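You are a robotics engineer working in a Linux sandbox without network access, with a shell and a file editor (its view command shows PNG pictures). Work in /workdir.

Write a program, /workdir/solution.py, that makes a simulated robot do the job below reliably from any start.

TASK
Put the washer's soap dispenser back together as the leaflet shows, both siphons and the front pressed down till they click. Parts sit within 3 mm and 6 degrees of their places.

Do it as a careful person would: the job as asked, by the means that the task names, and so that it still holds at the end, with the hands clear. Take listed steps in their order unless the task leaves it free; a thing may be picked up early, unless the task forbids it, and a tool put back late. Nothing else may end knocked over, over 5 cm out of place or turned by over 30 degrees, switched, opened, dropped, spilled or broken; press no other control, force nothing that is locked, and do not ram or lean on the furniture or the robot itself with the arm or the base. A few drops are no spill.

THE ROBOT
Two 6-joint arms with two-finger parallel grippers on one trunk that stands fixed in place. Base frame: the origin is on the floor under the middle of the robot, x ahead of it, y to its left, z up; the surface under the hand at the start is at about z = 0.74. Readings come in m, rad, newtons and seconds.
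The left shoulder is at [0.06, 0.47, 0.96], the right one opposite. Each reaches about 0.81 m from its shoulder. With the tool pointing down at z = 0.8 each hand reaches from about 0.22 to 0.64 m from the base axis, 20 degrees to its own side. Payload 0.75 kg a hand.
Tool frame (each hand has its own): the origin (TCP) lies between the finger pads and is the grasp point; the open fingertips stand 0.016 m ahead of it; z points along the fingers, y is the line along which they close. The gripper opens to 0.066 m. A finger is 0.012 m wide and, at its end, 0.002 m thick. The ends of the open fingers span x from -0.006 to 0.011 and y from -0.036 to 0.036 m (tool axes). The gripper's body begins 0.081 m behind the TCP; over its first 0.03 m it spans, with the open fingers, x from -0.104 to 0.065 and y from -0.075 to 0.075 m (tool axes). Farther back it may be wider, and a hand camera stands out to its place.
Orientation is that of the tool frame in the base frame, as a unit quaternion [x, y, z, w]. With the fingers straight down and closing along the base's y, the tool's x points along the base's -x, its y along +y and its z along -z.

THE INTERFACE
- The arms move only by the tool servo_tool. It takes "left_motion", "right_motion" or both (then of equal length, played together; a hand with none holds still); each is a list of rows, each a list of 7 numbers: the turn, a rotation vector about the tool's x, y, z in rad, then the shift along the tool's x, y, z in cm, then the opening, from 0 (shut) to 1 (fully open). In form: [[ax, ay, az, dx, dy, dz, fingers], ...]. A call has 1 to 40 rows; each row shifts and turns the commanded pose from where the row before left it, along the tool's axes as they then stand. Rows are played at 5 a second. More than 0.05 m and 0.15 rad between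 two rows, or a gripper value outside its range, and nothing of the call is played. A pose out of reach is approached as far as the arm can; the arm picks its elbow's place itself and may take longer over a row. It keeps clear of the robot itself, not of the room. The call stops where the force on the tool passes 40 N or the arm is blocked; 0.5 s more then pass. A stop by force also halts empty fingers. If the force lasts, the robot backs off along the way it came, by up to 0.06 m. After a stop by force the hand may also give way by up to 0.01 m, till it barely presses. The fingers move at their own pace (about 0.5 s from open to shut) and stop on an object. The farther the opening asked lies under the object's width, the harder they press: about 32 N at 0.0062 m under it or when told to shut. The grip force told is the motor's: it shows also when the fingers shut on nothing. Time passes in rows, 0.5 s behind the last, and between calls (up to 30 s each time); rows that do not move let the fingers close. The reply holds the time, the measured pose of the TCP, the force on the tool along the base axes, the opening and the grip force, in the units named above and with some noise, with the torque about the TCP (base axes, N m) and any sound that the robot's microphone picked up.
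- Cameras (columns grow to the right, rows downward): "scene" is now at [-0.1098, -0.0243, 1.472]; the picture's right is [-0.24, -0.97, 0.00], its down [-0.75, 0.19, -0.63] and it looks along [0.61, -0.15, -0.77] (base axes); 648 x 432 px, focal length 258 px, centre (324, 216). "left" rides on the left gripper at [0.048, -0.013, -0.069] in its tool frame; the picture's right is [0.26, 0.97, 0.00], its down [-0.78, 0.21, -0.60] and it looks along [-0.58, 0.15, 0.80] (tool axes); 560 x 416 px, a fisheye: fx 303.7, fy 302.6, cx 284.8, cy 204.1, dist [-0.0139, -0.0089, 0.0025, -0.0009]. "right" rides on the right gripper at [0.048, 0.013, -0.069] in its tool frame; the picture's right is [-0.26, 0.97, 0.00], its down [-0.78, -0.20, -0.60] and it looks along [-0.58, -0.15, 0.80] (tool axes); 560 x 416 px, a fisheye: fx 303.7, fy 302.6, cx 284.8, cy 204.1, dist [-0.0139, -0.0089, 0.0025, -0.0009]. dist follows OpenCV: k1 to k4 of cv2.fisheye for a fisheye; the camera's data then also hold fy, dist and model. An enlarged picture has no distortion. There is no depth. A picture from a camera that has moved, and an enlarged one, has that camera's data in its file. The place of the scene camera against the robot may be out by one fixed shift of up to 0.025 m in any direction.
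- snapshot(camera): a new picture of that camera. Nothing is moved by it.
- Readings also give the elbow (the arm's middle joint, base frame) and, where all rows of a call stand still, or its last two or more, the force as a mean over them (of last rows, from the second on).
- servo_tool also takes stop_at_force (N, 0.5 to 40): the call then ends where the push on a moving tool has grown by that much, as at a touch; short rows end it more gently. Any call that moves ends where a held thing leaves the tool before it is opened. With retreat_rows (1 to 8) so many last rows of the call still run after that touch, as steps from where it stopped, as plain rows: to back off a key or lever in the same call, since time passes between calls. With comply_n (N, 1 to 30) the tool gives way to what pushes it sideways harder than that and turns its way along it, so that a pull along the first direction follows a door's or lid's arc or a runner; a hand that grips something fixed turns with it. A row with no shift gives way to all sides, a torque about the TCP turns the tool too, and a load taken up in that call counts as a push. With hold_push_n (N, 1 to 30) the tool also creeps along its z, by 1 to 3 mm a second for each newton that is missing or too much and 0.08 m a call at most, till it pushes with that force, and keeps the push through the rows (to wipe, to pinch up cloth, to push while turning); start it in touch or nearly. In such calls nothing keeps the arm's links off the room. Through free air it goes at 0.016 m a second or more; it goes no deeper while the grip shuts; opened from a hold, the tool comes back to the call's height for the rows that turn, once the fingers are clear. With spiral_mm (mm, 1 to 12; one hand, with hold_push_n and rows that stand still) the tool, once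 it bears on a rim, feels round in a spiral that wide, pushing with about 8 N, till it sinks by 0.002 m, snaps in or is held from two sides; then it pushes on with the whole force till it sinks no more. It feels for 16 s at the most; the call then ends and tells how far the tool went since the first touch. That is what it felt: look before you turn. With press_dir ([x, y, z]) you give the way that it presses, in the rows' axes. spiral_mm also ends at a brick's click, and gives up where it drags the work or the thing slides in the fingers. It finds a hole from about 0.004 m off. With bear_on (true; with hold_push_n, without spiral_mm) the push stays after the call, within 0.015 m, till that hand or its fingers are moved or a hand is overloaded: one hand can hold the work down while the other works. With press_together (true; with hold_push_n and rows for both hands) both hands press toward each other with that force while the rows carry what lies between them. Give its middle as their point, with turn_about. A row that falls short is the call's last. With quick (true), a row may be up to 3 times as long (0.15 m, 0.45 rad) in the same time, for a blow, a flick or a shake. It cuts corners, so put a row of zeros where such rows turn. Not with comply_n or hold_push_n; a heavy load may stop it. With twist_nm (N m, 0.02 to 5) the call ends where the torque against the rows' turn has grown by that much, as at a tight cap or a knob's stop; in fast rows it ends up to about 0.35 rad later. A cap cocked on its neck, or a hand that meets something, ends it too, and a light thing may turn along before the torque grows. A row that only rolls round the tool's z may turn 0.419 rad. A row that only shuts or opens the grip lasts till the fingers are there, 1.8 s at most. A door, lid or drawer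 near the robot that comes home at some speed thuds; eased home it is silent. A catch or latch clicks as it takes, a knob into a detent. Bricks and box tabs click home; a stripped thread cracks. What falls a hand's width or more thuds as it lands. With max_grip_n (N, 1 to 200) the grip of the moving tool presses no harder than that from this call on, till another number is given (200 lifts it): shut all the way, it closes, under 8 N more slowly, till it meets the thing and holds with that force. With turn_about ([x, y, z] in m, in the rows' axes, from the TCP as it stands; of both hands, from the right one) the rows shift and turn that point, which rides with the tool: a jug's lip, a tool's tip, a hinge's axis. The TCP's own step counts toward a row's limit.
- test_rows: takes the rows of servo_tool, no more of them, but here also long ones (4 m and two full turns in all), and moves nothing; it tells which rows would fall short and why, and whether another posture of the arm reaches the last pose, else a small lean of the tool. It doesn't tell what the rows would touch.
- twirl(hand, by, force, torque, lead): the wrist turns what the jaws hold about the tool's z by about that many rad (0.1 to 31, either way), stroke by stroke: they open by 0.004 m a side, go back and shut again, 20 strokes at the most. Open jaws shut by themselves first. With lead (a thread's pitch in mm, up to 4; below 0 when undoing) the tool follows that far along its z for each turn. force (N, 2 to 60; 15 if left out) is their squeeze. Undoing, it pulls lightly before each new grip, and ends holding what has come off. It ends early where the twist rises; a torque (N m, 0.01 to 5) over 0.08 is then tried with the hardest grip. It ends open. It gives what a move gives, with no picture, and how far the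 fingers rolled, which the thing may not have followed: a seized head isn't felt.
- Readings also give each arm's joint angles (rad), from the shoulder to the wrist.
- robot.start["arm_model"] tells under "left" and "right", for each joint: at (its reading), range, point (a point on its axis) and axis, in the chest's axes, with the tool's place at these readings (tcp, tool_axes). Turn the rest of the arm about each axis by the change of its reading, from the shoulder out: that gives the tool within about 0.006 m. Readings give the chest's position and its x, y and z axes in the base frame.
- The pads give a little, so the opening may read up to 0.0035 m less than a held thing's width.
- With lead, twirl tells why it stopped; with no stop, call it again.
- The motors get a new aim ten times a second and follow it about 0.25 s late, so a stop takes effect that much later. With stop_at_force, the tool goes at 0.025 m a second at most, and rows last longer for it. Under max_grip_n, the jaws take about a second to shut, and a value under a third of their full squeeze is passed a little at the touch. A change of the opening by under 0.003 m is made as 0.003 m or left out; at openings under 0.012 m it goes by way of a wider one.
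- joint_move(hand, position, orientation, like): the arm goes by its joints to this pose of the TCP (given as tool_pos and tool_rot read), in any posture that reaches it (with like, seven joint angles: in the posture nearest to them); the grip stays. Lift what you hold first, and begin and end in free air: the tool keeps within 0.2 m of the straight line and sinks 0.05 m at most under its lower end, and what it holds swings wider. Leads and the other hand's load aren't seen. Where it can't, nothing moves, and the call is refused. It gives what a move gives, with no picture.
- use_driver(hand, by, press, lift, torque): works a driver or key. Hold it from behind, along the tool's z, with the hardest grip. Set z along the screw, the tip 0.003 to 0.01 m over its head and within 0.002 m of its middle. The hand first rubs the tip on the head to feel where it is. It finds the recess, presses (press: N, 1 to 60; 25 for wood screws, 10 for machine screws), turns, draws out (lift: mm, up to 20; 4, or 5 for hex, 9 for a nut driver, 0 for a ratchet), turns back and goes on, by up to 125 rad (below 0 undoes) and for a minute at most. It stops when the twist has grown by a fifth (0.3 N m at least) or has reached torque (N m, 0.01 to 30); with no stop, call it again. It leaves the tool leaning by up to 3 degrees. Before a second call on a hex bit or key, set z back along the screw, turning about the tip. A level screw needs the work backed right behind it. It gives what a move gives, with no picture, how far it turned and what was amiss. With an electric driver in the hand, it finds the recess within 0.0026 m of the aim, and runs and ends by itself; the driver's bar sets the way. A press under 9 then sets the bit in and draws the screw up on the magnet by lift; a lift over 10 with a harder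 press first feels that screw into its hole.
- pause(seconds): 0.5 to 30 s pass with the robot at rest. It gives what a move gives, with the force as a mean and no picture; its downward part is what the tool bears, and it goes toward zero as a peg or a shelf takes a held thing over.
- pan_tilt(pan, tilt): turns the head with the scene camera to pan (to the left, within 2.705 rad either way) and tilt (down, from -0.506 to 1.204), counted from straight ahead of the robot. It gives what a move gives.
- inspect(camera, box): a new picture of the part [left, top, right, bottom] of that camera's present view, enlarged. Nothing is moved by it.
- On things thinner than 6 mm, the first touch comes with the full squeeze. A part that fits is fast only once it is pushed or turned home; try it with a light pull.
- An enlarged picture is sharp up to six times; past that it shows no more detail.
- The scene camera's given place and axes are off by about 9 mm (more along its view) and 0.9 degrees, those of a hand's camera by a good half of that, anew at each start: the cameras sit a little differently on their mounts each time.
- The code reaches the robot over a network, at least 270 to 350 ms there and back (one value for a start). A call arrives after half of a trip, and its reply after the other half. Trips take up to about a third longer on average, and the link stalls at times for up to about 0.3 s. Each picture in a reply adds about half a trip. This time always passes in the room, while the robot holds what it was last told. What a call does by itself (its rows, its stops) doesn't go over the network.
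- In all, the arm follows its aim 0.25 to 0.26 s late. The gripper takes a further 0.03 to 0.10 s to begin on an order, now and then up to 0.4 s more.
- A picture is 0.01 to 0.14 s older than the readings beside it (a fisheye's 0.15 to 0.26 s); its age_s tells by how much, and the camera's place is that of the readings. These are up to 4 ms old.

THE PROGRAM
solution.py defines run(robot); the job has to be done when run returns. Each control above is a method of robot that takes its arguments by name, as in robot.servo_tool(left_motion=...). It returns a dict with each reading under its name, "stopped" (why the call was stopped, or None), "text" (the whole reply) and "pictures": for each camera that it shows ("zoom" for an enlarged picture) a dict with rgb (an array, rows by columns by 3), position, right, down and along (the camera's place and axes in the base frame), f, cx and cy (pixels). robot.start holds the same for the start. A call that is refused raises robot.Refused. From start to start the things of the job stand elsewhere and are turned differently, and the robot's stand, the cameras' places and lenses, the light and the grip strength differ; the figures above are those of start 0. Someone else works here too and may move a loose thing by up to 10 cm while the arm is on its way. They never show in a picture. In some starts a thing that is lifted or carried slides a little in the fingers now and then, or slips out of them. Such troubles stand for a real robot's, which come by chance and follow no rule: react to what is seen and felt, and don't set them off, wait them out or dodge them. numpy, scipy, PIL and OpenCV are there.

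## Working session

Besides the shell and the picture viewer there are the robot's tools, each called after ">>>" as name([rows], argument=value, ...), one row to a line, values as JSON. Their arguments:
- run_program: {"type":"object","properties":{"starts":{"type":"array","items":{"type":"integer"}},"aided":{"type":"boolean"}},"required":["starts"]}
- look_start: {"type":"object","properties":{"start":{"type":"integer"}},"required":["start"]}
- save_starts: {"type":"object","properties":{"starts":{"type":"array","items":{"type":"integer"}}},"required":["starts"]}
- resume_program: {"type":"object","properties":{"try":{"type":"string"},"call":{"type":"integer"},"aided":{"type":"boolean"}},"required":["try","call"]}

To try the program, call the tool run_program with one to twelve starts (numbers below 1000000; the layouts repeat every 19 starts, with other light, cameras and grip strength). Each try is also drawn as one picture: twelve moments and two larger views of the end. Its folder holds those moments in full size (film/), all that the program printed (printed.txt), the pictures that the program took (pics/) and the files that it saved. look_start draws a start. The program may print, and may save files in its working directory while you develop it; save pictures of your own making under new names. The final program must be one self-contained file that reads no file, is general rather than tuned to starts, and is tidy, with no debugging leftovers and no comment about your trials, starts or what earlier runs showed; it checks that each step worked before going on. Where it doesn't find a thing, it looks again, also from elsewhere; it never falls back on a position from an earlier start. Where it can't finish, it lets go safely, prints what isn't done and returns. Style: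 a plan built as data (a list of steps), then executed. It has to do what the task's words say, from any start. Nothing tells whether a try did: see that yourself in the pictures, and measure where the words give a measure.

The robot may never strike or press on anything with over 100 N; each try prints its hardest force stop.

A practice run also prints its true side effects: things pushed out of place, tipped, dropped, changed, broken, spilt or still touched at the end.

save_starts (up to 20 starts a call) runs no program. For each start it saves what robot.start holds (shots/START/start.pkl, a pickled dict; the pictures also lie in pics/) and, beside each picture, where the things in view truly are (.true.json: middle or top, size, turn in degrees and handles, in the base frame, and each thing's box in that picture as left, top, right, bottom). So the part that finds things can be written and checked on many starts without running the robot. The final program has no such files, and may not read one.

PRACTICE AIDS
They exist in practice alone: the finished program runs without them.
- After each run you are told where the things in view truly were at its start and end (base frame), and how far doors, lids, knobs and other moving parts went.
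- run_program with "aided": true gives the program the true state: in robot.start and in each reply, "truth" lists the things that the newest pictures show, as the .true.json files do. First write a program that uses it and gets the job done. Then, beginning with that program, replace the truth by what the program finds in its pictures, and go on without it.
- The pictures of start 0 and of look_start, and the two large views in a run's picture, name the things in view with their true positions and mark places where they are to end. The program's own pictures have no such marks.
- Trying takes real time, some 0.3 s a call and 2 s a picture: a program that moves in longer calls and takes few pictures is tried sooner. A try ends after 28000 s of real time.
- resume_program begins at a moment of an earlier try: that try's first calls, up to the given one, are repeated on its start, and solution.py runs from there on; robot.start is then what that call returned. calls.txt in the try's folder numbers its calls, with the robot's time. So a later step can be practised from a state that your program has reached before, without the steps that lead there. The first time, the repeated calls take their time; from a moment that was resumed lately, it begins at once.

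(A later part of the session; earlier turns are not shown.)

```bash
cd /workdir/dev; cat p1*.py p2*.py
```

```text
import collections
import functools
import itertools

import cv2
import numpy as np
from scipy.spatial.transform import Rotation

MM = 1e-3
DEG = np.pi / 180
DOWN = np.diag([-1., 1, -1, 1])     # the tool with its fingers straight down


# ---------------------------------------------------------------- poses (4 x 4)

def pose(xyz=(0, 0, 0), turn=(0, 0, 0)):
    out = np.eye(4)
    out[:3, :3] = Rotation.from_rotvec(turn).as_matrix()
    out[:3, 3] = xyz
    return out


def flat(x, y, z, yaw):
    return pose((x, y, z), (0, 0, yaw))


def inv(T):
    out = np.eye(4)
    out[:3, :3] = T[:3, :3].T
    out[:3, 3] = -T[:3, :3].T @ T[:3, 3]
    return out


def apply(T, points):
    return np.asarray(points, float) @ T[:3, :3].T + T[:3, 3]


def rotvec(R):
    return Rotation.from_matrix(R[:3, :3]).as_rotvec()


def gap(A, B):
    """Shift and turn that take pose A to pose B, along the axes they are given in."""
    return np.r_[B[:3, 3] - A[:3, 3], rotvec(B[:3, :3] @ A[:3, :3].T)]


def nudge(T, d):
    """Pose T shifted by d[:3] and turned about its own origin by d[3:]."""
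    turn = Rotation.from_rotvec(d[3:] if len(d) > 3 else (0, 0, 0)) * Rotation.from_matrix(T[:3, :3])
    return pose(T[:3, 3] + d[:3], turn.as_rotvec())


def lifted(T, dz):
    return nudge(T, np.array([0, 0, dz]))


def aligned(old, new):
    """The turn that takes the directions old to the directions new."""
    return pose(turn=Rotation.align_vectors(new, old)[0].as_rotvec())


def yaw_of(T):
    return np.arctan2(T[1, 0] - T[0, 1], T[0, 0] + T[1, 1])


def tilt_of(T):
    return np.arccos(np.clip(T[2, 2], -1, 1))


def wrap(angle):
    return (angle + np.pi) % (2 * np.pi) - np.pi


def unit(v):
    return v / (np.linalg.norm(v, axis=-1, keepdims=True) + 1e-12)


# ---------------------------------------------------------------- shapes

class Shape:
    """A rigid thing made of boxes and upright rods (mm), with points along its edges.

    A box is (x0, x1, y0, y1, z0, z1, edge radius, or 0 where it shows no edges), a rod (x, y, radius, z0, z1).
    A tub has rounded corners, and a first box that narrows by the draft towards its foot.
    """

    def __init__(self, colour, boxes, rods=(), step=2.0, least=2, corner=0.0, draft=0.0):
        self.colour = colour
        boxes = np.array(boxes, float) * MM
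        self.rods = np.array(rods, float).reshape(-1, 5) * MM
        cores = [(x - .7 * r, x + .7 * r, y - .7 * r, y + .7 * r, z0, z1) for x, y, r, z0, z1 in self.rods]
        solids = np.vstack([boxes[:, :6], np.reshape(cores, (-1, 6))])
        self.low, self.high = solids[:, 0::2], solids[:, 1::2]
        self.bounds = np.array([self.low.min(0), self.high.max(0)])
        self.middle = self.bounds.mean(0)
        self.bulk = (self.low + self.high)[(self.high - self.low).prod(1).argmax()] / 2
        self.corners = np.array([c for box in zip(self.low, self.high) for c in itertools.product(*zip(*box))])
        rows = []
        for box in boxes[boxes[:, 6] > 0]:
            rows += self._box_edges(box, step * MM, least, corner * MM)
        for x, y, r, z0, z1 in self.rods:
            for z in np.arange(z0 + 3 * MM, z1 - 3 * MM, step * MM):
                for side in (1, -1):
                    rows.append([x, y, z, 0, 0, 1, side, 0, 0, 0, 0, 0, r, 2])
        rows = np.array(rows)
        self.point, self.tangent, self.face_a, self.face_b = (rows[:, i:i + 3] for i in (0, 3, 6, 9))
        self.radius, self.kind = rows[:, 12], rows[:, 13]
        self.narrowing = np.sign(self.point) * [1, 1, 0] * draft * MM * np.maximum(0, 1 - self.point[:, 2:] / boxes[0, 5])

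    def _box_edges(self, box, step, least, corner):
        """Rows of point, tangent, two face normals, radius and kind (0 ridge, 1 groove)."""
        low, high, radius, eye, rows = box[0:6:2], box[1:6:2], box[6], np.eye(3), []
        for k, sa, sb in itertools.product(range(3), (-1, 1), (-1, 1)):
            i, j = (k + 1) % 3, (k + 2) % 3
            span = high[k] - low[k] - 2 * radius
            if span < 2 * MM:
                continue
            count = max(least if span > 5 * MM else 2, int(span / step))
            points = np.tile(np.where(sa * eye[i] + sb * eye[j] > 0, high, low), (count, 1))
            points[:, k] = low[k] + radius + span * (np.arange(count) + .5) / count
            a, b = sa * eye[i], sb * eye[j]
            both, only_a, only_b = (self.holds(points + 0.2 * MM * d) for d in (a + b, a - b, b - a))
            rounded = (self.bounds[1] - self.middle - np.abs(points - self.middle))[:, :2].max(1) < corner - 1e-6
            r = corner if k == 2 and rounded.all() else radius
            for p, ab, oa, ob in zip(*(v[~rounded | (k == 2)] for v in (points, both, only_a, only_b))):
                if not (ab or oa or ob):
                    rows.append([*(p - r * (a + b)), *eye[k], *a, *b, r, 0])
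                elif ab and oa != ob:
                    rows.append([*p, *eye[k], *(-a if oa else a), *(b if oa else -b), 0, 1])
        return rows

    def holds(self, points, margin=0.0):
        p = points[:, None]
        return ((p > self.low - margin) & (p < self.high + margin)).all(2).any(1)

    def meets(self, other, at, margin=0.0):
        """Whether another shape, at that pose in this one's frame, comes within the margin."""
        return any(a.holds(apply(T, np.vstack([b.point, b.corners])), margin).any() for a, b, T in ((self, other, at), (other, self, inv(at))))

    def bottom(self, T):
        return apply(T, self.corners)[:, 2].min()

    def blocks(self, points, eye, margin=0.0):
        """Whether the thing lies between each point and the eye."""
        ray = (eye - points)[:, None]
        ray = np.where(np.abs(ray) < 1e-9, 1e-9, ray)
        t0, t1 = (self.low - margin - points[:, None]) / ray, (self.high + margin - points[:, None]) / ray
        enter, leave = np.minimum(t0, t1).max(2), np.maximum(t0, t1).min(2)
        return ((enter < leave) & (leave > 0) & (enter < 1)).any(1)

    def edges(self, eye, every=1):
        """Edge points seen from the eye: place, tangent, a direction to one side, and which side is the thing's."""
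        p, t, a, b, r, kind = (v[::every] for v in (self.point, self.tangent, self.face_a, self.face_b, self.radius, self.kind))
        sight = unit(eye - p)
        glossy = (kind == 0) & (np.maximum((sight * a).sum(1), (sight * b).sum(1)) < .2)
        sight = unit(sight - t * (sight * t).sum(1, keepdims=True))
        across = np.cross(t, sight)
        facing_a, facing_b = (sight * a).sum(1), (sight * b).sum(1)
        outline = (kind == 2) | (kind == 0) & ((facing_a > 0) != (facing_b > 0))
        crease = (kind < 2) & (facing_a > .08) & (facing_b > .08) & (r < 2 * MM)
        side = np.where(kind == 2, a[:, 0], np.sign((across * (a + b)).sum(1)))
        out = np.where(outline[:, None], across * side[:, None], unit(a + b))
        place = p + r[:, None] * out
        probe = np.where((kind == 0)[:, None], p + (r[:, None] + .1 * MM) * (a + b), place + .2 * MM * out)
        keep = np.flatnonzero(outline | crease)
        keep = keep[~self.blocks(probe[keep], eye)]
        inward = np.where(outline[:, None], -out, np.where((a[:, 2] > b[:, 2])[:, None], -b, -a))
        if self.colour == "white":
            top = np.maximum(a[:, 2] * (facing_a > .1), b[:, 2] * (facing_b > .1)) > .5
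            signed = (top & (kind == 0))[keep]
        elif self.colour == "grey":
            signed = np.zeros(len(keep), bool)
        else:
            behind = probe[keep] + 3 * (probe[keep] - eye)
            signed = (outline & ~glossy & (p[:, 2] > 5 * MM))[keep] & ~self.blocks(behind, probe[keep] + .3 * MM * out[keep])
        return (place - self.narrowing[::every])[keep], t[keep], inward[keep], signed


class Fingers:
    """The two wedge-shaped fingers at an opening, in the tool's frame."""

    colour = "black"
    middle = np.zeros(3)
    TIP = np.array([-1.3, 8.3, -.2, 1.8]) * MM       # x from, x to, y from, y to at the very end
    ROOT = np.array([-14.4, 15.4, 3.5, 18]) * MM     # the same, 36 mm farther back

    def __init__(self, width):
        self.width = width

    def ring(self, side, z, grow=0.0):
        """The four corners of a finger's cross-section."""
        x0, x1, y0, y1 = self.TIP + (self.ROOT - self.TIP) * (16 * MM - z) / (36 * MM) + grow * np.array([-1, 1, -1, 1])
        return np.array([[x, side * (self.width / 2 + y), z] for x, y in ((x0, y0), (x1, y0), (x1, y1), (x0, y1))])

    def hulls(self, grow):
        return [np.vstack([self.ring(side, 16 * MM + grow, grow), self.ring(side, -20 * MM, grow),
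                           self.ring(side, -50 * MM, grow + 2 * MM)]) for side in (1, -1)]

    def edges(self, eye, every=1):
        rows = []
        for side in (1, -1):
            tip, root = self.ring(side, 16 * MM), self.ring(side, -12 * MM)
            corners = np.vstack([tip, root])
            for a, b in [(tip[k], end[j]) for k in range(4) for end, j in ((root, k), (tip, k - 1))]:
                normal = unit(np.cross(b - a, eye - a))
                heights = (corners - a) @ normal
                if heights.min() > -1e-6 or heights.max() < 1e-6:
                    count = int(np.linalg.norm(b - a) / (.6 * MM))
                    for s in (np.arange(1, count - 1) + .5) / count:
                        rows.append([*(a + s * (b - a)), *unit(b - a), *(normal * np.sign(heights.mean()))])
        rows = np.array(rows)[::every]
        return rows[:, :3], rows[:, 3:6], rows[:, 6:], np.ones(len(rows), bool)


@functools.lru_cache(None)
def gripper(opening):
    """The room that a hand needs: its fingers as stairs of boxes, then its camera, body and wrist with some to spare."""
    boxes = [(25, 77, -42, 42, -70, -48, .1), (-114, 77, -85, 85, -125, -70, .1), (-55, 55, -55, 55, -230, -125, .1)]
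    steps = np.array([16, 13, 9, 3, -6, -20, -42, -70]) * MM
    for side, (front, back) in itertools.product((1, -1), zip(steps, steps[1:])):
        corners = np.vstack([Fingers(opening).ring(side, z) for z in (front, back)]) / MM
        boxes.append((*np.c_[corners.min(0), corners.max(0)].ravel(), .1))
    return Shape("black", boxes, step=5)
```

```bash
cd /workdir/dev; cat p3*.py p4*.py p6*.py
```

```text
# ---------------------------------------------------------------- pictures

LEAST_TINT = {"yellow": .65, "green": .2, "blue": .2}

# A fitted pose, the share of the shape's edge points that lie on edges, and a score to choose between fits by.
Fit = collections.namedtuple("Fit", "T quality merit")


def surest(fits):
    return max(fits, key=lambda fit: fit.merit)


def tint(rgb, colour):
    """How strongly each pixel has the colour, on a scale on which a clear edge is a step of about 0.3."""
    r, g, b = np.moveaxis(np.log(rgb + 12), -1, 0)
    if colour == "white":
        return 1.5 * b
    if colour == "black":
        return -.1 * (r + g + b)
    if colour == "yellow":
        return .5 * (r + g) - b
    if colour == "green":
        return g - .7 * r - .3 * b
    return .7 * (b - r)


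class View:
    """An enlarged (undistorted) picture, with the camera's pose as it was read."""

    def __init__(self, picture):
        self.rgb = np.asarray(picture["rgb"], np.float32)
        self.f, self.centre = picture["f"], np.array([picture["cx"], picture["cy"]]) - .5
        self.size = np.array(self.rgb.shape[1::-1])
        self.camera = camera_pose(picture)
        self.hidden = (self.rgb.max(2) == 0).astype(np.uint8)
        self._layers = {}

    def project(self, points):
        return self.f * points[..., :2] / np.maximum(points[..., 2:], 1e-3) + self.centre

    def layers(self, colour, blur):
        """Tint, brightness and blueness, smoothed."""
        if (colour, blur) not in self._layers:
            rgb = cv2.GaussianBlur(self.rgb, (0, 0), blur)
            self._layers[colour, blur] = np.dstack([tint(rgb, colour), np.log(rgb.mean(2) + 12), 2.5 * tint(rgb, "blue")])
        return self._layers[colour, blur]

    def cover(self, points, grow=0):
        """Leave out the part of the picture that the points (camera frame) span, grown by so many pixels."""
        outline = cv2.convexHull(np.rint(self.project(points)).astype(np.int32))
        cv2.fillConvexPoly(self.hidden, outline, 1)
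        cv2.polylines(self.hidden, [outline], True, 1, 2 * grow + 1)
        self._layers = {}

    def free(self, pixels, margin):
        """Whether each pixel is in the picture and not behind the fingers."""
        if "room" not in self._layers:
            room = np.pad(1 - self.hidden[1:-1, 1:-1], 1)
            self._layers["room"] = cv2.distanceTransform(room, cv2.DIST_L2, 3)
        u, v = np.clip(np.rint(pixels), 0, self.size - 1).astype(int).T
        return self._layers["room"][v, u] > margin

    def patches(self, colour):
        """A number for each patch of a colour, pixel by pixel, and the patches' middles, the largest first."""
        if (colour, "patches") not in self._layers:
            strength, free = self.layers(colour, 2)[..., 0], self.hidden == 0
            least = np.percentile(strength[free], 70) + .15 if colour == "white" else LEAST_TINT[colour]
            mask = (strength > least + .1) & free
            _, numbers, stats, middles = cv2.connectedComponentsWithStats(cv2.morphologyEx(mask.astype(np.uint8), cv2.MORPH_OPEN, np.ones((5, 5))))
            self._layers[colour, "patches"] = numbers, middles[1:][np.argsort(-stats[1:, cv2.CC_STAT_AREA])]
        return self._layers[colour, "patches"]

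    def likeness(self, shape, T, others):
        """A score that compares quite different poses (camera frame): by the edges that are there or missing, and by
        how well the thing fills a patch of its colour."""
        seen, inside = self.evidence(shape, T, others, 1.2), np.zeros_like(self.hidden)
        if seen is None or len(seen[0]) < 12:
            return -1
        for box in self.project(apply(T, shape.corners)).reshape(-1, 8, 2):
            cv2.fillConvexPoly(inside, cv2.convexHull(np.rint(box).astype(np.int32)), 1)
        inside = (inside > 0) & (self.hidden == 0)
        place, _, signed, tinted, strength, where = seen
        hit = tinted * (strength * np.exp(-.5 * (where / 1.2) ** 2)).max(1)
        _, cell, crowd = np.unique(np.rint(self.project(place) / 3) @ [1, 1j], return_inverse=True, return_counts=True)
        score = np.average(hit, weights=np.where(signed, 1, .3)) + .75 * ((hit - .3) / crowd[cell]).sum() / np.sqrt(inside.sum() + 1)
        numbers = self.patches(shape.colour)[0]
        patch = np.isin(numbers, numbers[inside]) & (numbers > 0)
        return score + 2 * (inside & patch).sum() / max(1, (inside | patch).sum())

    def spot(self, pixel, height):
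        """The point at that height that shows at the pixel."""
        eye, ray = self.camera[:3, 3], self.camera[:3, :3] @ np.append((pixel - self.centre) / self.f, 1)
        return eye + ray * (height - eye[2]) / ray[2]

    def edges(self, shape, T, others=(), every=1, margin=3):
        """The shape's edge points in view at pose T (camera frame): place, pixel, normal and whether it has a sign."""
        place, tangent, inward, signed = shape.edges(inv(T)[:3, 3], every)
        place, tangent, inward = apply(T, place), tangent @ T[:3, :3].T, inward @ T[:3, :3].T
        pixel = self.project(place)
        along = self.project(place + MM * tangent) - pixel
        normal = unit(along) @ [[0, 1], [-1, 0]]
        normal *= np.where(((self.project(place + MM * inward) - pixel) * normal).sum(1) < 0, -1, 1)[:, None]
        keep = (place[:, 2] > .02) & (np.linalg.norm(along, axis=1) * place[:, 2] > .25 * MM * self.f)
        if margin is not None:
            keep &= self.free(pixel, margin)
        for other, at in others:
            back = inv(at)
            keep[keep] = ~other.blocks(apply(back, place[keep]), back[:3, 3], .5 * MM)
        return place[keep], pixel[keep], normal[keep], signed[keep]

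    def evidence(self, shape, T, others, blur, every=1):
        """For each edge point of the shape in view: its place, normal and weight, whether it has the shape's
        colour, and the strength (0 to 1) and offsets of the picture's edges along the normal."""
        place, pixel, normal, signed = self.edges(shape, T, others, every, 2 * blur + 1)
        if len(place) < 3:
            return None
        offsets, tangent, total = np.arange(-9, 10) * blur * .8, normal @ [[0, -1], [1, 0]], 0
        for slide in (-2.5 * blur, 0, 2.5 * blur):
            at = (pixel + slide * tangent)[:, None] + offsets[:, None] * normal[:, None]
            total = total + cv2.remap(self.layers(shape.colour, blur), at.astype(np.float32), None, cv2.INTER_LINEAR,
                                      borderMode=cv2.BORDER_REPLICATE) / 3
        inside = total[:, 12, 0]
        tinted = np.where(signed, inside, np.percentile(inside, 70)) > LEAST_TINT.get(shape.colour, -np.inf)
        slope = total[:, 2:] - total[:, :-2]
        rise = np.where(signed[:, None], slope[..., 0], np.hypot(slope[..., 1], slope[..., 2]))
        left, mid, right = rise[:, :-2], rise[:, 1:-1], rise[:, 2:]
        peak = (mid > left) & (mid >= right) & (mid > 0)
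        where = offsets[2:-2] + .4 * blur * np.where(peak, (left - right) / np.minimum(left - 2 * mid + right, -1e-9), 0)
        return place, normal, signed, tinted, peak * mid ** 2 / (mid ** 2 + np.where(signed, .08, .05)[:, None] ** 2), where

    def jacobian(self, place, normal, origin):
        """How far each edge point moves along its normal, for a shift and a turn about the origin."""
        slope = np.c_[normal, -(normal * place[:, :2]).sum(1) / place[:, 2]] * self.f / place[:, 2:]
        return np.c_[slope, np.cross(place - origin, slope)]

    def fit(self, shape, start, belief, others=(), blurs=(3, 2, 1.2, 1.2), riders=()):
        """Move the shape from its start pose onto the picture's edges. Belief is an information matrix about the
        start; others may hide the shape, and riders are fixed to it."""
        T = start
        for blur in blurs:
            group = [(shape, T)] + [(rider, T @ seat) for rider, seat in riders]
            seen = [self.evidence(*group[k], [*others, *group[:k], *group[k + 1:]], blur, 2 if k else 1) for k in range(len(group))]
            if seen[0] is None or len(seen[0][0]) < 12:
                return Fit(start, 0, -np.inf)
            place, normal, signed, tinted, strength, where = map(np.concatenate, zip(*filter(None, seen)))
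            J, so_far, d = self.jacobian(place, normal, T[:3, 3]), gap(start, T), np.zeros(6)
            for width in blur * np.array([2.5, 2, 1.5, 1.1, .8, .6, .6]):
                w = strength * np.exp(-.5 * ((where - (J @ d)[:, None]) / width) ** 2)
                w *= np.where(signed, 1, .5)[:, None] / (w.sum(1, keepdims=True) + .25) / (3 * width) ** 2
                known = J.T @ (J * w.sum(1)[:, None])
                d = np.linalg.solve(known + belief, J.T @ (w * where).sum(1) - belief @ so_far)
            T = nudge(T, d)
        hit = tinted * (strength * np.exp(-.5 * ((where - (J @ d)[:, None]) / blur) ** 2)).max(1)
        own, whole = (np.average(hit[:n], weights=np.where(signed, 1, .3)[:n]) for n in (len(seen[0][0]), len(hit)))
        return Fit(T, own, (whole - .2) * np.sqrt(len(hit)))

    def find(self, shape, guess, reach, swing, rise=6 * MM, tip=2 * DEG, others=(), riders=(), tries=4, any_pose=False):
        """The best fit within reach (m) and swing (rad, about the vertical) of a guessed pose, whose height and
        tilt are known to about rise and tip. With any_pose its merit is its likeness. All poses are in the base frame."""
        back, eye, middle = inv(self.camera), self.camera[:3, 3], apply(guess, shape.middle)
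        others = [(other, back @ T) for other, T in others]
        depth = max(apply(back, middle)[2], .05)
        radius = min(np.linalg.norm(shape.bounds[1] - shape.middle) * self.f / depth, 300)
        cell = 2 * int(np.clip(radius / 40 + .5, 1, 4))
        yaws = np.linspace(-swing, swing, 2 * int(swing * radius / (2.5 * cell) + .5) + 1) if swing * radius > 1.25 * cell else [0]
        count = int(reach / min(.08 * depth + .01, 28 * cell * depth / self.f)) + 1
        spots = reach * (2 * np.arange(count) + 1 - count) / count
        heights = [-rise, 0, rise] if rise * radius > 3 * cell * depth else [0]
        guesses = [back @ nudge(guess, np.array([x, y, z, 0, 0, yaw])) for x in spots for y in spots for z in heights for yaw in yaws]
        starts = []
        for T in self.search(shape, guesses, 1.15 * reach / count, others, 12 * tries, cell):
            T = self.camera @ T
            ray = apply(T, shape.middle) - eye
            height = np.clip(eye[2] + ray[2], middle[2] + heights[0], middle[2] + heights[-1])
            T = nudge(T, ray * np.clip((height - eye[2]) / ray[2] - 1, -.2, .2))
            apart = [np.linalg.norm(apply(T, shape.bounds) - apply(S, shape.bounds), axis=1).max() for S in starts]
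            if len(starts) < tries and min(apart, default=1) * self.f / depth > 1.5 * cell:
                starts.append(T)
        axes = np.kron(np.eye(2), self.camera[:3, :3])
        belief = axes.T @ np.diag(np.array([20 * MM, 20 * MM, rise, tip, tip, 8 * DEG]) ** -2.) @ axes
        blurs = {2: (2, 1.2, 1.2), 4: (3, 2, 1.2, 1.2)}.get(cell, (4, 3, 2, 1.2, 1.2))
        trials = [(guess, (2, 1.2, 1.2))] * (cell > 2) + [(T, blurs) for T in [guess] + starts]
        fits = [self.fit(shape, back @ T, belief, others, blurs, riders) for T, blurs in trials]
        best = surest(fit._replace(merit=self.likeness(shape, fit.T, others)) if any_pose else fit for fit in fits)
        return best._replace(T=self.camera @ best.T)

    def search(self, shape, guesses, reach, others=(), keep=3, cell=4):
        """The best few of the guessed poses, each slid across the picture by up to reach (m)."""
        maps, pad = self._edge_maps(shape.colour, cell)
        found = []
        for T in guesses:
            place, pixel, normal, signed = self.edges(shape, T, others, every=3, margin=None)
            middle = apply(T, shape.middle)
            n = int(min(pad // 2, reach * self.f / max(middle[2], .02) / cell + 1))
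            spot = np.rint((pixel + .5) / cell - .5).astype(int) + pad
            inside = ((spot >= n) & (spot < np.array(maps.shape[:0:-1]) - n)).all(1)
            if inside.sum() < 8:
                continue
            turn = np.rint(np.arctan2(normal[:, 1], normal[:, 0]) / (np.pi / 8)).astype(int)
            score = np.zeros((2 * n + 1, 2 * n + 1), np.float32)
            for (u, v), layer in zip(spot[inside], np.where(signed, turn % 16, 16 + turn % 8)[inside]):
                score += maps[layer, v - n:v + n + 1, u - n:u + n + 1]
            score /= np.sqrt(inside.sum())
            for _ in range(2):
                v, u = np.unravel_index(score.argmax(), score.shape)
                shift = np.array([u - n, v - n, 0]) * cell * middle[2] / self.f
                found.append((score[v, u], nudge(T, shift)))
                score[max(v - 2, 0):v + 3, max(u - 2, 0):u + 3] = -np.inf
        found.sort(key=lambda item: -item[0])
        return [T for _, T in found[:keep]]

    def _edge_maps(self, colour, cell):
        """Coarse maps of edge strength: 16 signed directions of the tint, 8 unsigned ones of the brightness."""
        if (colour, "maps", cell) not in self._layers:
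            layers = self.layers(colour, .5 * cell)
            dx, dy = (cv2.Sobel(layers, cv2.CV_32F, *order)[::2, ::2] * cell / 10 for order in ((1, 0), (0, 1)))
            size, angle = np.hypot(dx, dy), np.arctan2(dy, dx)
            bluer = size[..., 2] > size[..., 1]
            size[bluer, 1], angle[bluer, 1] = size[bluer, 2], angle[bluer, 2]
            hidden = cv2.dilate(self.hidden, np.ones((2 * cell + 1,) * 2, np.uint8))[::2, ::2] > 0
            maps, pad = [], 64
            for k in range(24):
                layer, period, scale, weight = (0, 1, .08, 1) if k < 16 else (1, 2, .05, .3)
                aligned = np.exp(-(wrap(period * (angle[..., layer] - k % 16 * np.pi / 8)) / period / .4) ** 2)
                strength = aligned * size[..., layer] ** 2 / (size[..., layer] ** 2 + scale ** 2)
                strength = weight * np.where(hidden, 0, strength - .15).astype(np.float32)
                maps.append(np.pad(cv2.resize(strength, tuple(self.size // cell), interpolation=cv2.INTER_AREA), pad))
            self._layers[colour, "maps", cell] = np.array(maps), pad
        return self._layers[colour, "maps", cell]


def spread(shift, turn):
    """The information matrix of a pose known to about that shift and turn."""
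    return np.diag(np.r_[np.ones(3) / shift, np.ones(3) / turn] ** 2)


def camera_pose(picture):
    T = np.eye(4)
    T[:3, :3] = Rotation.from_matrix(np.column_stack([picture[k] for k in ("right", "down", "along")])).as_matrix()
    T[:3, 3] = picture["position"]
    return T


# ---------------------------------------------------------------- arm kinematics

class Chain:
    """Forward and inverse kinematics of one arm, over the six joints that move."""

    def __init__(self, model, chest):
        self.used = [i for i, (low, high) in enumerate(model["range"]) if high > low]
        self.zero, self.limits, points, axes = (np.array(model[k])[self.used] for k in ("at", "range", "point", "axis"))
        self.points, self.axes = apply(chest, points), unit(axes @ chest[:3, :3].T)
        self.tool = chest @ pose(model["tcp"], Rotation.from_matrix(np.transpose(model["tool_axes"])).as_rotvec())
        self.shoulder = self.points[1]

    def forward(self, q):
        """The tool's pose and its Jacobian (shift of the TCP, then turn)."""
        turns = Rotation.from_rotvec(self.axes * (q - self.zero)[:, None]).as_matrix()
        R, shift, points, axes = np.eye(3), np.zeros(3), [], []
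        for turn, point, axis in zip(turns, self.points, self.axes):
            points.append(R @ point + shift)
            axes.append(R @ axis)
            R = R @ turn
            shift = points[-1] - R @ point
        T = np.eye(4)
        T[:3, :3], T[:3, 3] = R @ self.tool[:3, :3], R @ self.tool[:3, 3] + shift
        return T, np.vstack([np.cross(axes, T[:3, 3] - points).T, np.transpose(axes)])

    def inverse(self, T, q):
        """The joint angles near q that reach T, or None."""
        for _ in range(40):
            now, J = self.forward(q)
            miss = gap(now, T)
            if np.abs(miss).max() < 1e-5:
                return q
            step = J.T @ np.linalg.solve(J @ J.T + 1e-6 * np.eye(6), miss)
            q = q + step * min(1, .3 / np.abs(step).max())
        return None


# ---------------------------------------------------------------- the dispenser (sizes in mm, z = 0 at each thing's foot)

def walls(a, b, thick, z0, z1, radius):
    """Four walls round a rectangle with half sides a and b."""
    return [(-a, a, b - thick, b, z0, z1, radius), (-a, a, -b, thick - b, z0, z1, radius),
            (-a, thick - a, thick - b, b - thick, z0, z1, radius), (a - thick, a, thick - b, b - thick, z0, z1, radius)]


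def siphon(colour, half_length):
    return Shape(colour, [(-half_length, half_length, -24, 24, 34.7, 37, .4), (-13.8, 13.8, -3, 3, 37, 56, .9)],
                 [(0, 0, 7, 0, 34.7)], step=1.5)


SHAPES = {
    "tray": Shape("white", [(-125, 125, -60, 60, 0, 4.2, .4), *walls(125, 60, 3, 4.2, 50, .4), (-122, 122, 2, 5, 4.2, 50, .4),
                            (-31.5, -28.5, 5, 57, 4.2, 50, .4), (38.5, 41.5, 5, 57, 4.2, 50, .4),
                            (-125, 111, 60, 64, 40.5, 43.7, .4), (-125, 111, -64, -60, 40.5, 43.7, .4),
                            *[(x, x + 3, y, y + 3.6, 4.2, 46, .2) for x in (-24.9, -18.1) for y in (-57, -1.6)]],
                  [(5, 31, 3.65, 4.2, 36.3), (78, 31, 3.65, 4.2, 36.3)], step=3),
    "board": Shape("grey", [(-180, 180, -90, 90, 0, 6, .5)], step=4),
    "insert": Shape("yellow", [(-43.5, 43.5, -24.5, 24.5, 0, 30, 3), *walls(43.5, 24.5, 2.7, 30, 37, 0), *walls(43.5, 24.5, 2.7, 37, 40, .9),
                               (-3, 3, -21.8, 21.8, 30.5, 40, .8), (-3, 3, -12.8, 12.8, 40, 64, .9)], step=1.5, corner=6.5, draft=1.7),
    "bleach siphon": siphon("green", 24),
    "softener siphon": siphon("blue", 31),
    "divider": Shape("blue", [(-1.6, 1.6, -26.5, 26.5, 0, 2.5, .5), (-1.6, 1.6, -29, 29, 2.5, 44.4, .5), (-3, 3, -13.8, 13.8, 44.4, 64, .9)], step=1.5),
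    "front": Shape("white", [(-5, 13, -80, 80, 0, 80, 3.2), *[(-13, -5, y - 13.2, y + 13.2, 50.5, 53.7, .4) for y in (-43.1, 43.1)],
                            *[(-13, -10.4, y - 13.2, y + 13.2, 27.6, 50.5, .4) for y in (-43.1, 43.1)]], step=4, least=6),
}
```

```bash
cd /workdir/dev; cat p5*.py
```

```text
# ---------------------------------------------------------------- cameras and arms

TIPS = np.array([3.5, 0, 16]) * MM      # the middle between the fingertips, in the tool's frame
PADS = np.array([3.5, 0, 9]) * MM


class Trouble(Exception):
    """A step did not work; lost names the thing that has to be looked for."""

    def __init__(self, text, lost=None):
        super().__init__(text)
        self.lost = lost


def eased(length, turn, speed):
    """How much of a move (m, rad) is done after each row, for a soft start and stop."""
    t = np.linspace(0, 1, int(7.5 * max(length, turn / 4) / speed) + 3)[1:]
    return t * t * (3 - 2 * t)


def enlarge(robot, name, camera, points, widest=np.inf):
    """An enlarged picture of the points from the camera at that pose, at most widest (rad) to each side."""
    lens, seen = robot.start["pictures"][name], apply(inv(camera), points)
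    size = np.array(lens["rgb"].shape[1::-1])
    if lens.get("model") == "fisheye":
        off_axis = unit(seen[:, :2]) * np.arctan2(np.hypot(*seen[:, :2].T), seen[:, 2])[:, None]
        aspect = np.ones(2)
    else:
        off_axis, aspect = seen[:, :2] / seen[:, 2:], size / size[1]
    pixels = np.clip(lens["f"] * off_axis + [lens["cx"], lens["cy"]], 0, size)
    half = np.clip((np.ptp(pixels, axis=0) / 2 / aspect).max(), size[1] / 12, min(widest * lens["f"], size[1] / 2)) * aspect
    middle = np.clip((pixels.min(0) + pixels.max(0)) / 2, half, size - half)
    return robot.inspect(camera=name, box=np.r_[middle - half, middle + half].astype(int).tolist())["pictures"]["zoom"]


def straighten(picture):
    """A whole fisheye picture, redrawn without its distortion."""
    f, cx, cy = 340, 430, 340
    x, y = np.meshgrid((np.arange(2 * cx) + .5 - cx) / f, (np.arange(2 * cy) + .5 - cy) / f)
    angle = np.arctan(np.hypot(x, y))
    scale = angle * np.polyval([*picture["dist"][::-1], 1], angle ** 2) / np.hypot(x, y)
    u, v = picture["cx"] - .5 + picture["f"] * scale * x, picture["cy"] - .5 + picture["fy"] * scale * y
    rgb = cv2.remap(picture["rgb"], u.astype(np.float32), v.astype(np.float32), cv2.INTER_CUBIC, borderMode=cv2.BORDER_REPLICATE)
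    inside = (u > 0) & (v > 0) & (u < picture["rgb"].shape[1] - 1) & (v < picture["rgb"].shape[0] - 1)
    return {**picture, "rgb": np.maximum(rgb, 1) * inside[..., None], "f": f, "cx": cx, "cy": cy}


class Head:
    """The scene camera, turned to the table."""

    def __init__(self, robot):
        self.robot, self.shift = robot, np.zeros(3)
        robot.pan_tilt(pan=-.1, tilt=.95)
        self.camera = camera_pose(robot.snapshot(camera="scene")["pictures"]["scene"])

    def look(self, points):
        view = View(enlarge(self.robot, "scene", nudge(self.camera, self.shift), points))
        view.camera = nudge(view.camera, self.shift)
        return view


class Arm:
    """Moves one soft arm to true poses, and looks through its hand's camera."""

    BAND = np.array([2.5, 9.5, 7, 1.6, 1.2, 4.2]) * 1e-3        # rad that a joint stays behind, by its friction
    STIFFNESS = np.array([43, 265, 227, 10, 37, 10.])           # N m / rad
    FULL_WIDTH = 0.066
    LEAST_BEND = 0.34                                           # rad at the elbow and the wrist
    NEAREST = 0.215                                             # m ahead; nearer, the hand meets the trunk

    def __init__(self, robot, side):
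        start = robot.start
        self.robot, self.side = robot, side
        self.chain = Chain(start["arm_model"][side], pose(start["chest position"], rotvec(np.transpose(start["chest axes"]))))
        self.clicked = False
        self._note(start)
        self._forget_lead()
        self.opening = min(1., self.width / self.FULL_WIDTH)
        self.bias = np.zeros(6)
        self.sureness = 0.
        self.eye = self.mount = inv(self.read) @ camera_pose(start["pictures"][side])

    @property
    def tool(self):
        """The true pose of the tool, as far as it is known."""
        return nudge(self.read, self.bias)

    @property
    def goal_pose(self):
        """The true pose that the tool was last sent to."""
        return nudge(self.chain.forward(self.goal)[0], self.bias)

    def _note(self, reply):
        self.width, self.force = reply[self.side + "_width"], np.array(reply[self.side + "_contact_force"])
        self.q = np.array(reply[self.side + "_joint angles"])[self.chain.used]
        self._refine(pose(reply[self.side + "_tool_pos"], Rotation.from_quat(reply[self.side + "_tool_rot"]).as_rotvec()))

    def _refine(self, read):
        """Correct the joint angles by the finer reading of the tool's pose."""
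        T, J = self.chain.forward(self.q)
        weighted = J.T * np.repeat([10, .25], 3)
        self.q = self.q + np.linalg.solve(weighted @ J + np.eye(6), weighted @ gap(T, read))
        self.read = self.chain.forward(self.q)[0]

    def _forget_lead(self):
        self.aim, self.goal, self.sag, self.way = self.read, self.q, np.zeros(6), np.zeros(6)

    def joints(self, T, near):
        """The joint angles near the given ones for a true pose, or None where it is out of reach."""
        q = self.chain.inverse(nudge(T, -self.bias), near)
        return q if q is not None and self._margin(q) > 0 else None

    def _margin(self, q):
        low, high = self.chain.limits.T
        return min(min(q[2], q[4]) - self.LEAST_BEND, 2 * min((q - low).min(), (high - q).min()) - .06)

    def posture(self, T):
        """The usual joint angles for a true pose, or None."""
        bearing = np.arctan2(*(T[:3, 3] - self.chain.shoulder)[1::-1])
        q = self.chain.inverse(nudge(T, -self.bias), np.array([bearing, .2, 1.4, 0, 1.5, wrap(bearing - yaw_of(T @ DOWN))]))
        return None if q is None or T[0, 3] < self.NEAREST else wrap(q)

    def room(self, T):
        """How far (rad) the joints stay from their limits at a true pose; below 0 where it is out of reach."""
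        q = self.posture(T)
        return -1 if q is None else self._margin(q)

    def path(self, goal, speed=.12, q=None):
        """Joint angles row by row along an eased straight line, turning whichever way the wrist allows; or None."""
        first = self.q if q is None else q
        start = nudge(self.chain.forward(first)[0], self.bias)
        swing, shift = yaw_of(goal @ inv(start)), goal[:3, 3] - start[:3, 3]
        for yaw in (swing, swing - 2 * np.pi * np.sign(swing)):
            lean = rotvec(flat(0, 0, 0, -yaw) @ goal @ inv(start))
            rows = [first]
            for s in eased(np.linalg.norm(shift), abs(yaw) + np.linalg.norm(lean), speed):
                T = nudge(nudge(start, np.r_[s * shift, s * lean]), np.r_[0, 0, 0, 0, 0, s * yaw])
                rows.append(self.joints(T, rows[-1]))
                if rows[-1] is None:
                    break
            else:
                return rows
        return None

    def sweep(self, goal, speed):
        """Joint angles row by row, all joints turning evenly, but with the tool never below the straight line; or None."""
        if self.room(goal) < 0:
            return None
        rows, turn, shift = [self.q], self.posture(goal) - self.q, gap(self.tool, goal)[:3]
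        for s in eased(np.linalg.norm(shift), np.linalg.norm(turn), speed):
            T = self.chain.forward(self.q + s * turn)[0]
            q = self.chain.inverse(lifted(T, max(0, self.read[2, 3] + s * shift[2] - T[2, 3])), self.q + s * turn)
            if q is None:
                return None
            rows.append(q)
        return rows

    def _play(self, poses):
        """Command the tool through the poses, one a row or more, and let it come to rest."""
        rows = []
        for goal in poses:
            d = gap(self.aim, goal)
            parts = int(max(np.linalg.norm(d[:3]) / .045, np.linalg.norm(d[3:]) / .14)) + 1
            for _ in range(parts):
                shift, turn = d.reshape(2, 3) @ self.aim[:3, :3] / parts
                rows.append([*turn, *(100 * shift), self.opening])
                self.aim = nudge(self.aim, d / parts)
        rows += [[0] * 6 + [self.opening]] * 2
        for at in range(0, len(rows), 40):
            reply = self.robot.servo_tool(**{self.side + "_motion": np.array(rows[at:at + 40]).tolist()})
            self._note(reply)
            self.clicked |= any(sound in reply["text"].lower() for sound in ("click", "snap"))
            if reply["stopped"]:
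                self._forget_lead()
                raise Trouble("the %s hand was stopped: %s" % (self.side, reply["stopped"]))
            if "out of reach" in reply["text"]:
                self.aim, self.goal = self._led(self.q), self.q
                raise Trouble("the %s hand has fallen short" % self.side)

    def _route(self, goal, speed, q=None):
        rows = self.path(goal, speed, q)
        if rows is None:
            raise Trouble("the %s hand cannot reach there" % self.side)
        return rows

    def _led(self, q):
        """The command that leads each joint by its sag and its friction; the shoulder's grows with the reach."""
        reach = np.hypot(*(self.chain.forward(q)[0][:3, 3] - self.chain.shoulder)[:2])
        return self.chain.forward(q + self.sag + self.way * self.BAND * [1, reach / .38, 1, 1, 1, 1])[0]

    def _follow(self, *legs):
        """Go through lists of joint angles."""
        poses = []
        for rows in legs:
            for before, q in zip(rows, rows[1:]):
                self.way = np.where(np.abs(q - before) * (len(rows) - 1) > .2 * self.BAND, np.sign(q - before), self.way)
                poses.append(self._led(q))
        self.goal = legs[-1][-1]
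        self._play(poses)

    def move(self, goal, speed=.12):
        """Go to a true pose, in a straight line if the joints allow."""
        self._follow(self.path(goal, speed) or self.sweep(goal, speed) or self._route(goal, speed))

    def settle(self, goal, within=MM, point=(0, 0, 0)):
        """Come down to a pose, each joint always from the same side so that its friction repeats, and correct
        until the point (tool frame) is that near the vertical through its goal."""
        sag, high = self.sag, False
        for attempt in range(5):
            there = self._route(lifted(goal, 10 * MM), .12)
            down = self._route(goal, .03, there[-1])
            back = down[0] - np.where(down[-1] - down[0] < -.2 * self.BAND, -1, 1) * (self.BAND / 2 + 3e-3)
            self._follow(there, [down[0], back, back], [back, down[0]], down)
            miss, turn = apply(goal, point) - apply(self.tool, point), np.linalg.norm(gap(self.tool, goal)[3:])
            if miss[2] < (-5 if high else -12) * MM:
                self.sag = sag
                raise Trouble("something is under the %s hand" % self.side)
            high = miss[2] < -5 * MM
            learnt = (self.goal - self.q) * np.clip(np.linalg.norm(miss) / (3 * MM) + turn / DEG, .4, 1)
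            self.sag, self.goal = self.sag + learnt, self.goal - learnt
            if np.hypot(*miss[:2]) < within * (1 + attempt / 8) and abs(miss[2]) < max(1.5 * MM, within) and turn < .5 * DEG + 4 * within:
                return

    def shift(self, by, speed=.02):
        """Go on from the last goal without turning. Returns how far the hand stays short of the new one."""
        goal = nudge(self.goal_pose, np.asarray(by))
        self._follow(self._route(goal, speed, self.goal))
        return goal[:3, 3] - self.tool[:3, 3]

    def _bear(self, newtons, q, trim=0):
        """Lead the joints from the angles q by the torques that push the pads straight down with that force."""
        T, J = self.chain.forward(q)
        give = newtons * J.T @ np.r_[0, 0, -1, np.cross(T[:3, :3] @ PADS, [0, 0, -1])] / self.STIFFNESS
        self.way, self.goal = np.clip(give / self.BAND, -1, 1), q
        d = gap(self.aim, self._led(q + give + trim))
        count = int(np.linalg.norm(d[:3]) / (3 * MM)) + 1
        self._play([nudge(self.aim, d * (k + 1) / count) for k in range(count)])

    def press(self, most, deepest):
        """Push down harder and harder, keeping the hand from turning, until it clicks, the force is most (N)
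        or the hand has sunk by deepest (m); then let up."""
        start, q, trim = self.read, self.q, np.zeros(6)
        for newtons in np.arange(4, most + 1, 2):
            last = self.clicked
            self._bear(newtons, q, trim)
            sunk = start[2, 3] - self.read[2, 3]
            q = q + np.linalg.solve(self.chain.forward(q)[1], gap(self.chain.forward(q)[0], lifted(start, -sunk)))
            trim[3:] += .8 * (q - self.q)[3:]
            if last or sunk > deepest or self.force[2] > 35:
                break
        self._bear(0, self.q)

    def grip(self, width):
        self.opening = min(1., width / self.FULL_WIDTH)
        self._play([self.aim] * 2)

    def look(self, points=None):
        """A picture of the points, or of all that the camera sees, with the fingers marked as hidden."""
        if points is None:
            view = View(straighten(self.robot.snapshot(camera=self.side)["pictures"][self.side]))
        else:
            view = View(enlarge(self.robot, self.side, self.tool @ self.eye, points, .6))
        self._refine(view.camera @ inv(self.mount))
        view.camera = self.tool @ self.eye
        for hull in Fingers(self.width).hulls(1.2 * MM):
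            view.cover(apply(inv(self.eye), hull))
        return view

    def level(self, seen, yaw=None):
        """Learn how the hand truly leans from the seen pose of a thing that stands upright. Returns that pose put right."""
        before = self.tool
        self.bias = self.bias + np.r_[0, 0, 0, rotvec(flat(0, 0, 0, yaw_of(seen) if yaw is None else yaw) @ inv(seen))]
        return self.tool @ inv(before) @ seen

    def find_fingers(self):
        """Measure where the camera sits against the fingertips."""
        fingers = Fingers(self.width)
        tips = np.vstack([fingers.ring(side, z, 22 * MM) for side in (1, -1) for z in (16 * MM, 0)])
        view = View(enlarge(self.robot, self.side, self.eye, tips, .62))
        guesses = [inv(self.eye) @ pose((0, 0, z)) for z in np.arange(-16, 17, 4) * MM]
        fits = [view.fit(fingers, T, spread(5 * MM, .3 * DEG), blurs=(4, 3, 2, 1.2)) for T in view.search(fingers, guesses, 22 * MM, keep=12)]
        best = surest(fits)
        if best.quality > max(.55, self.sureness):
            self.eye, self.sureness = inv(best.T), best.quality
```

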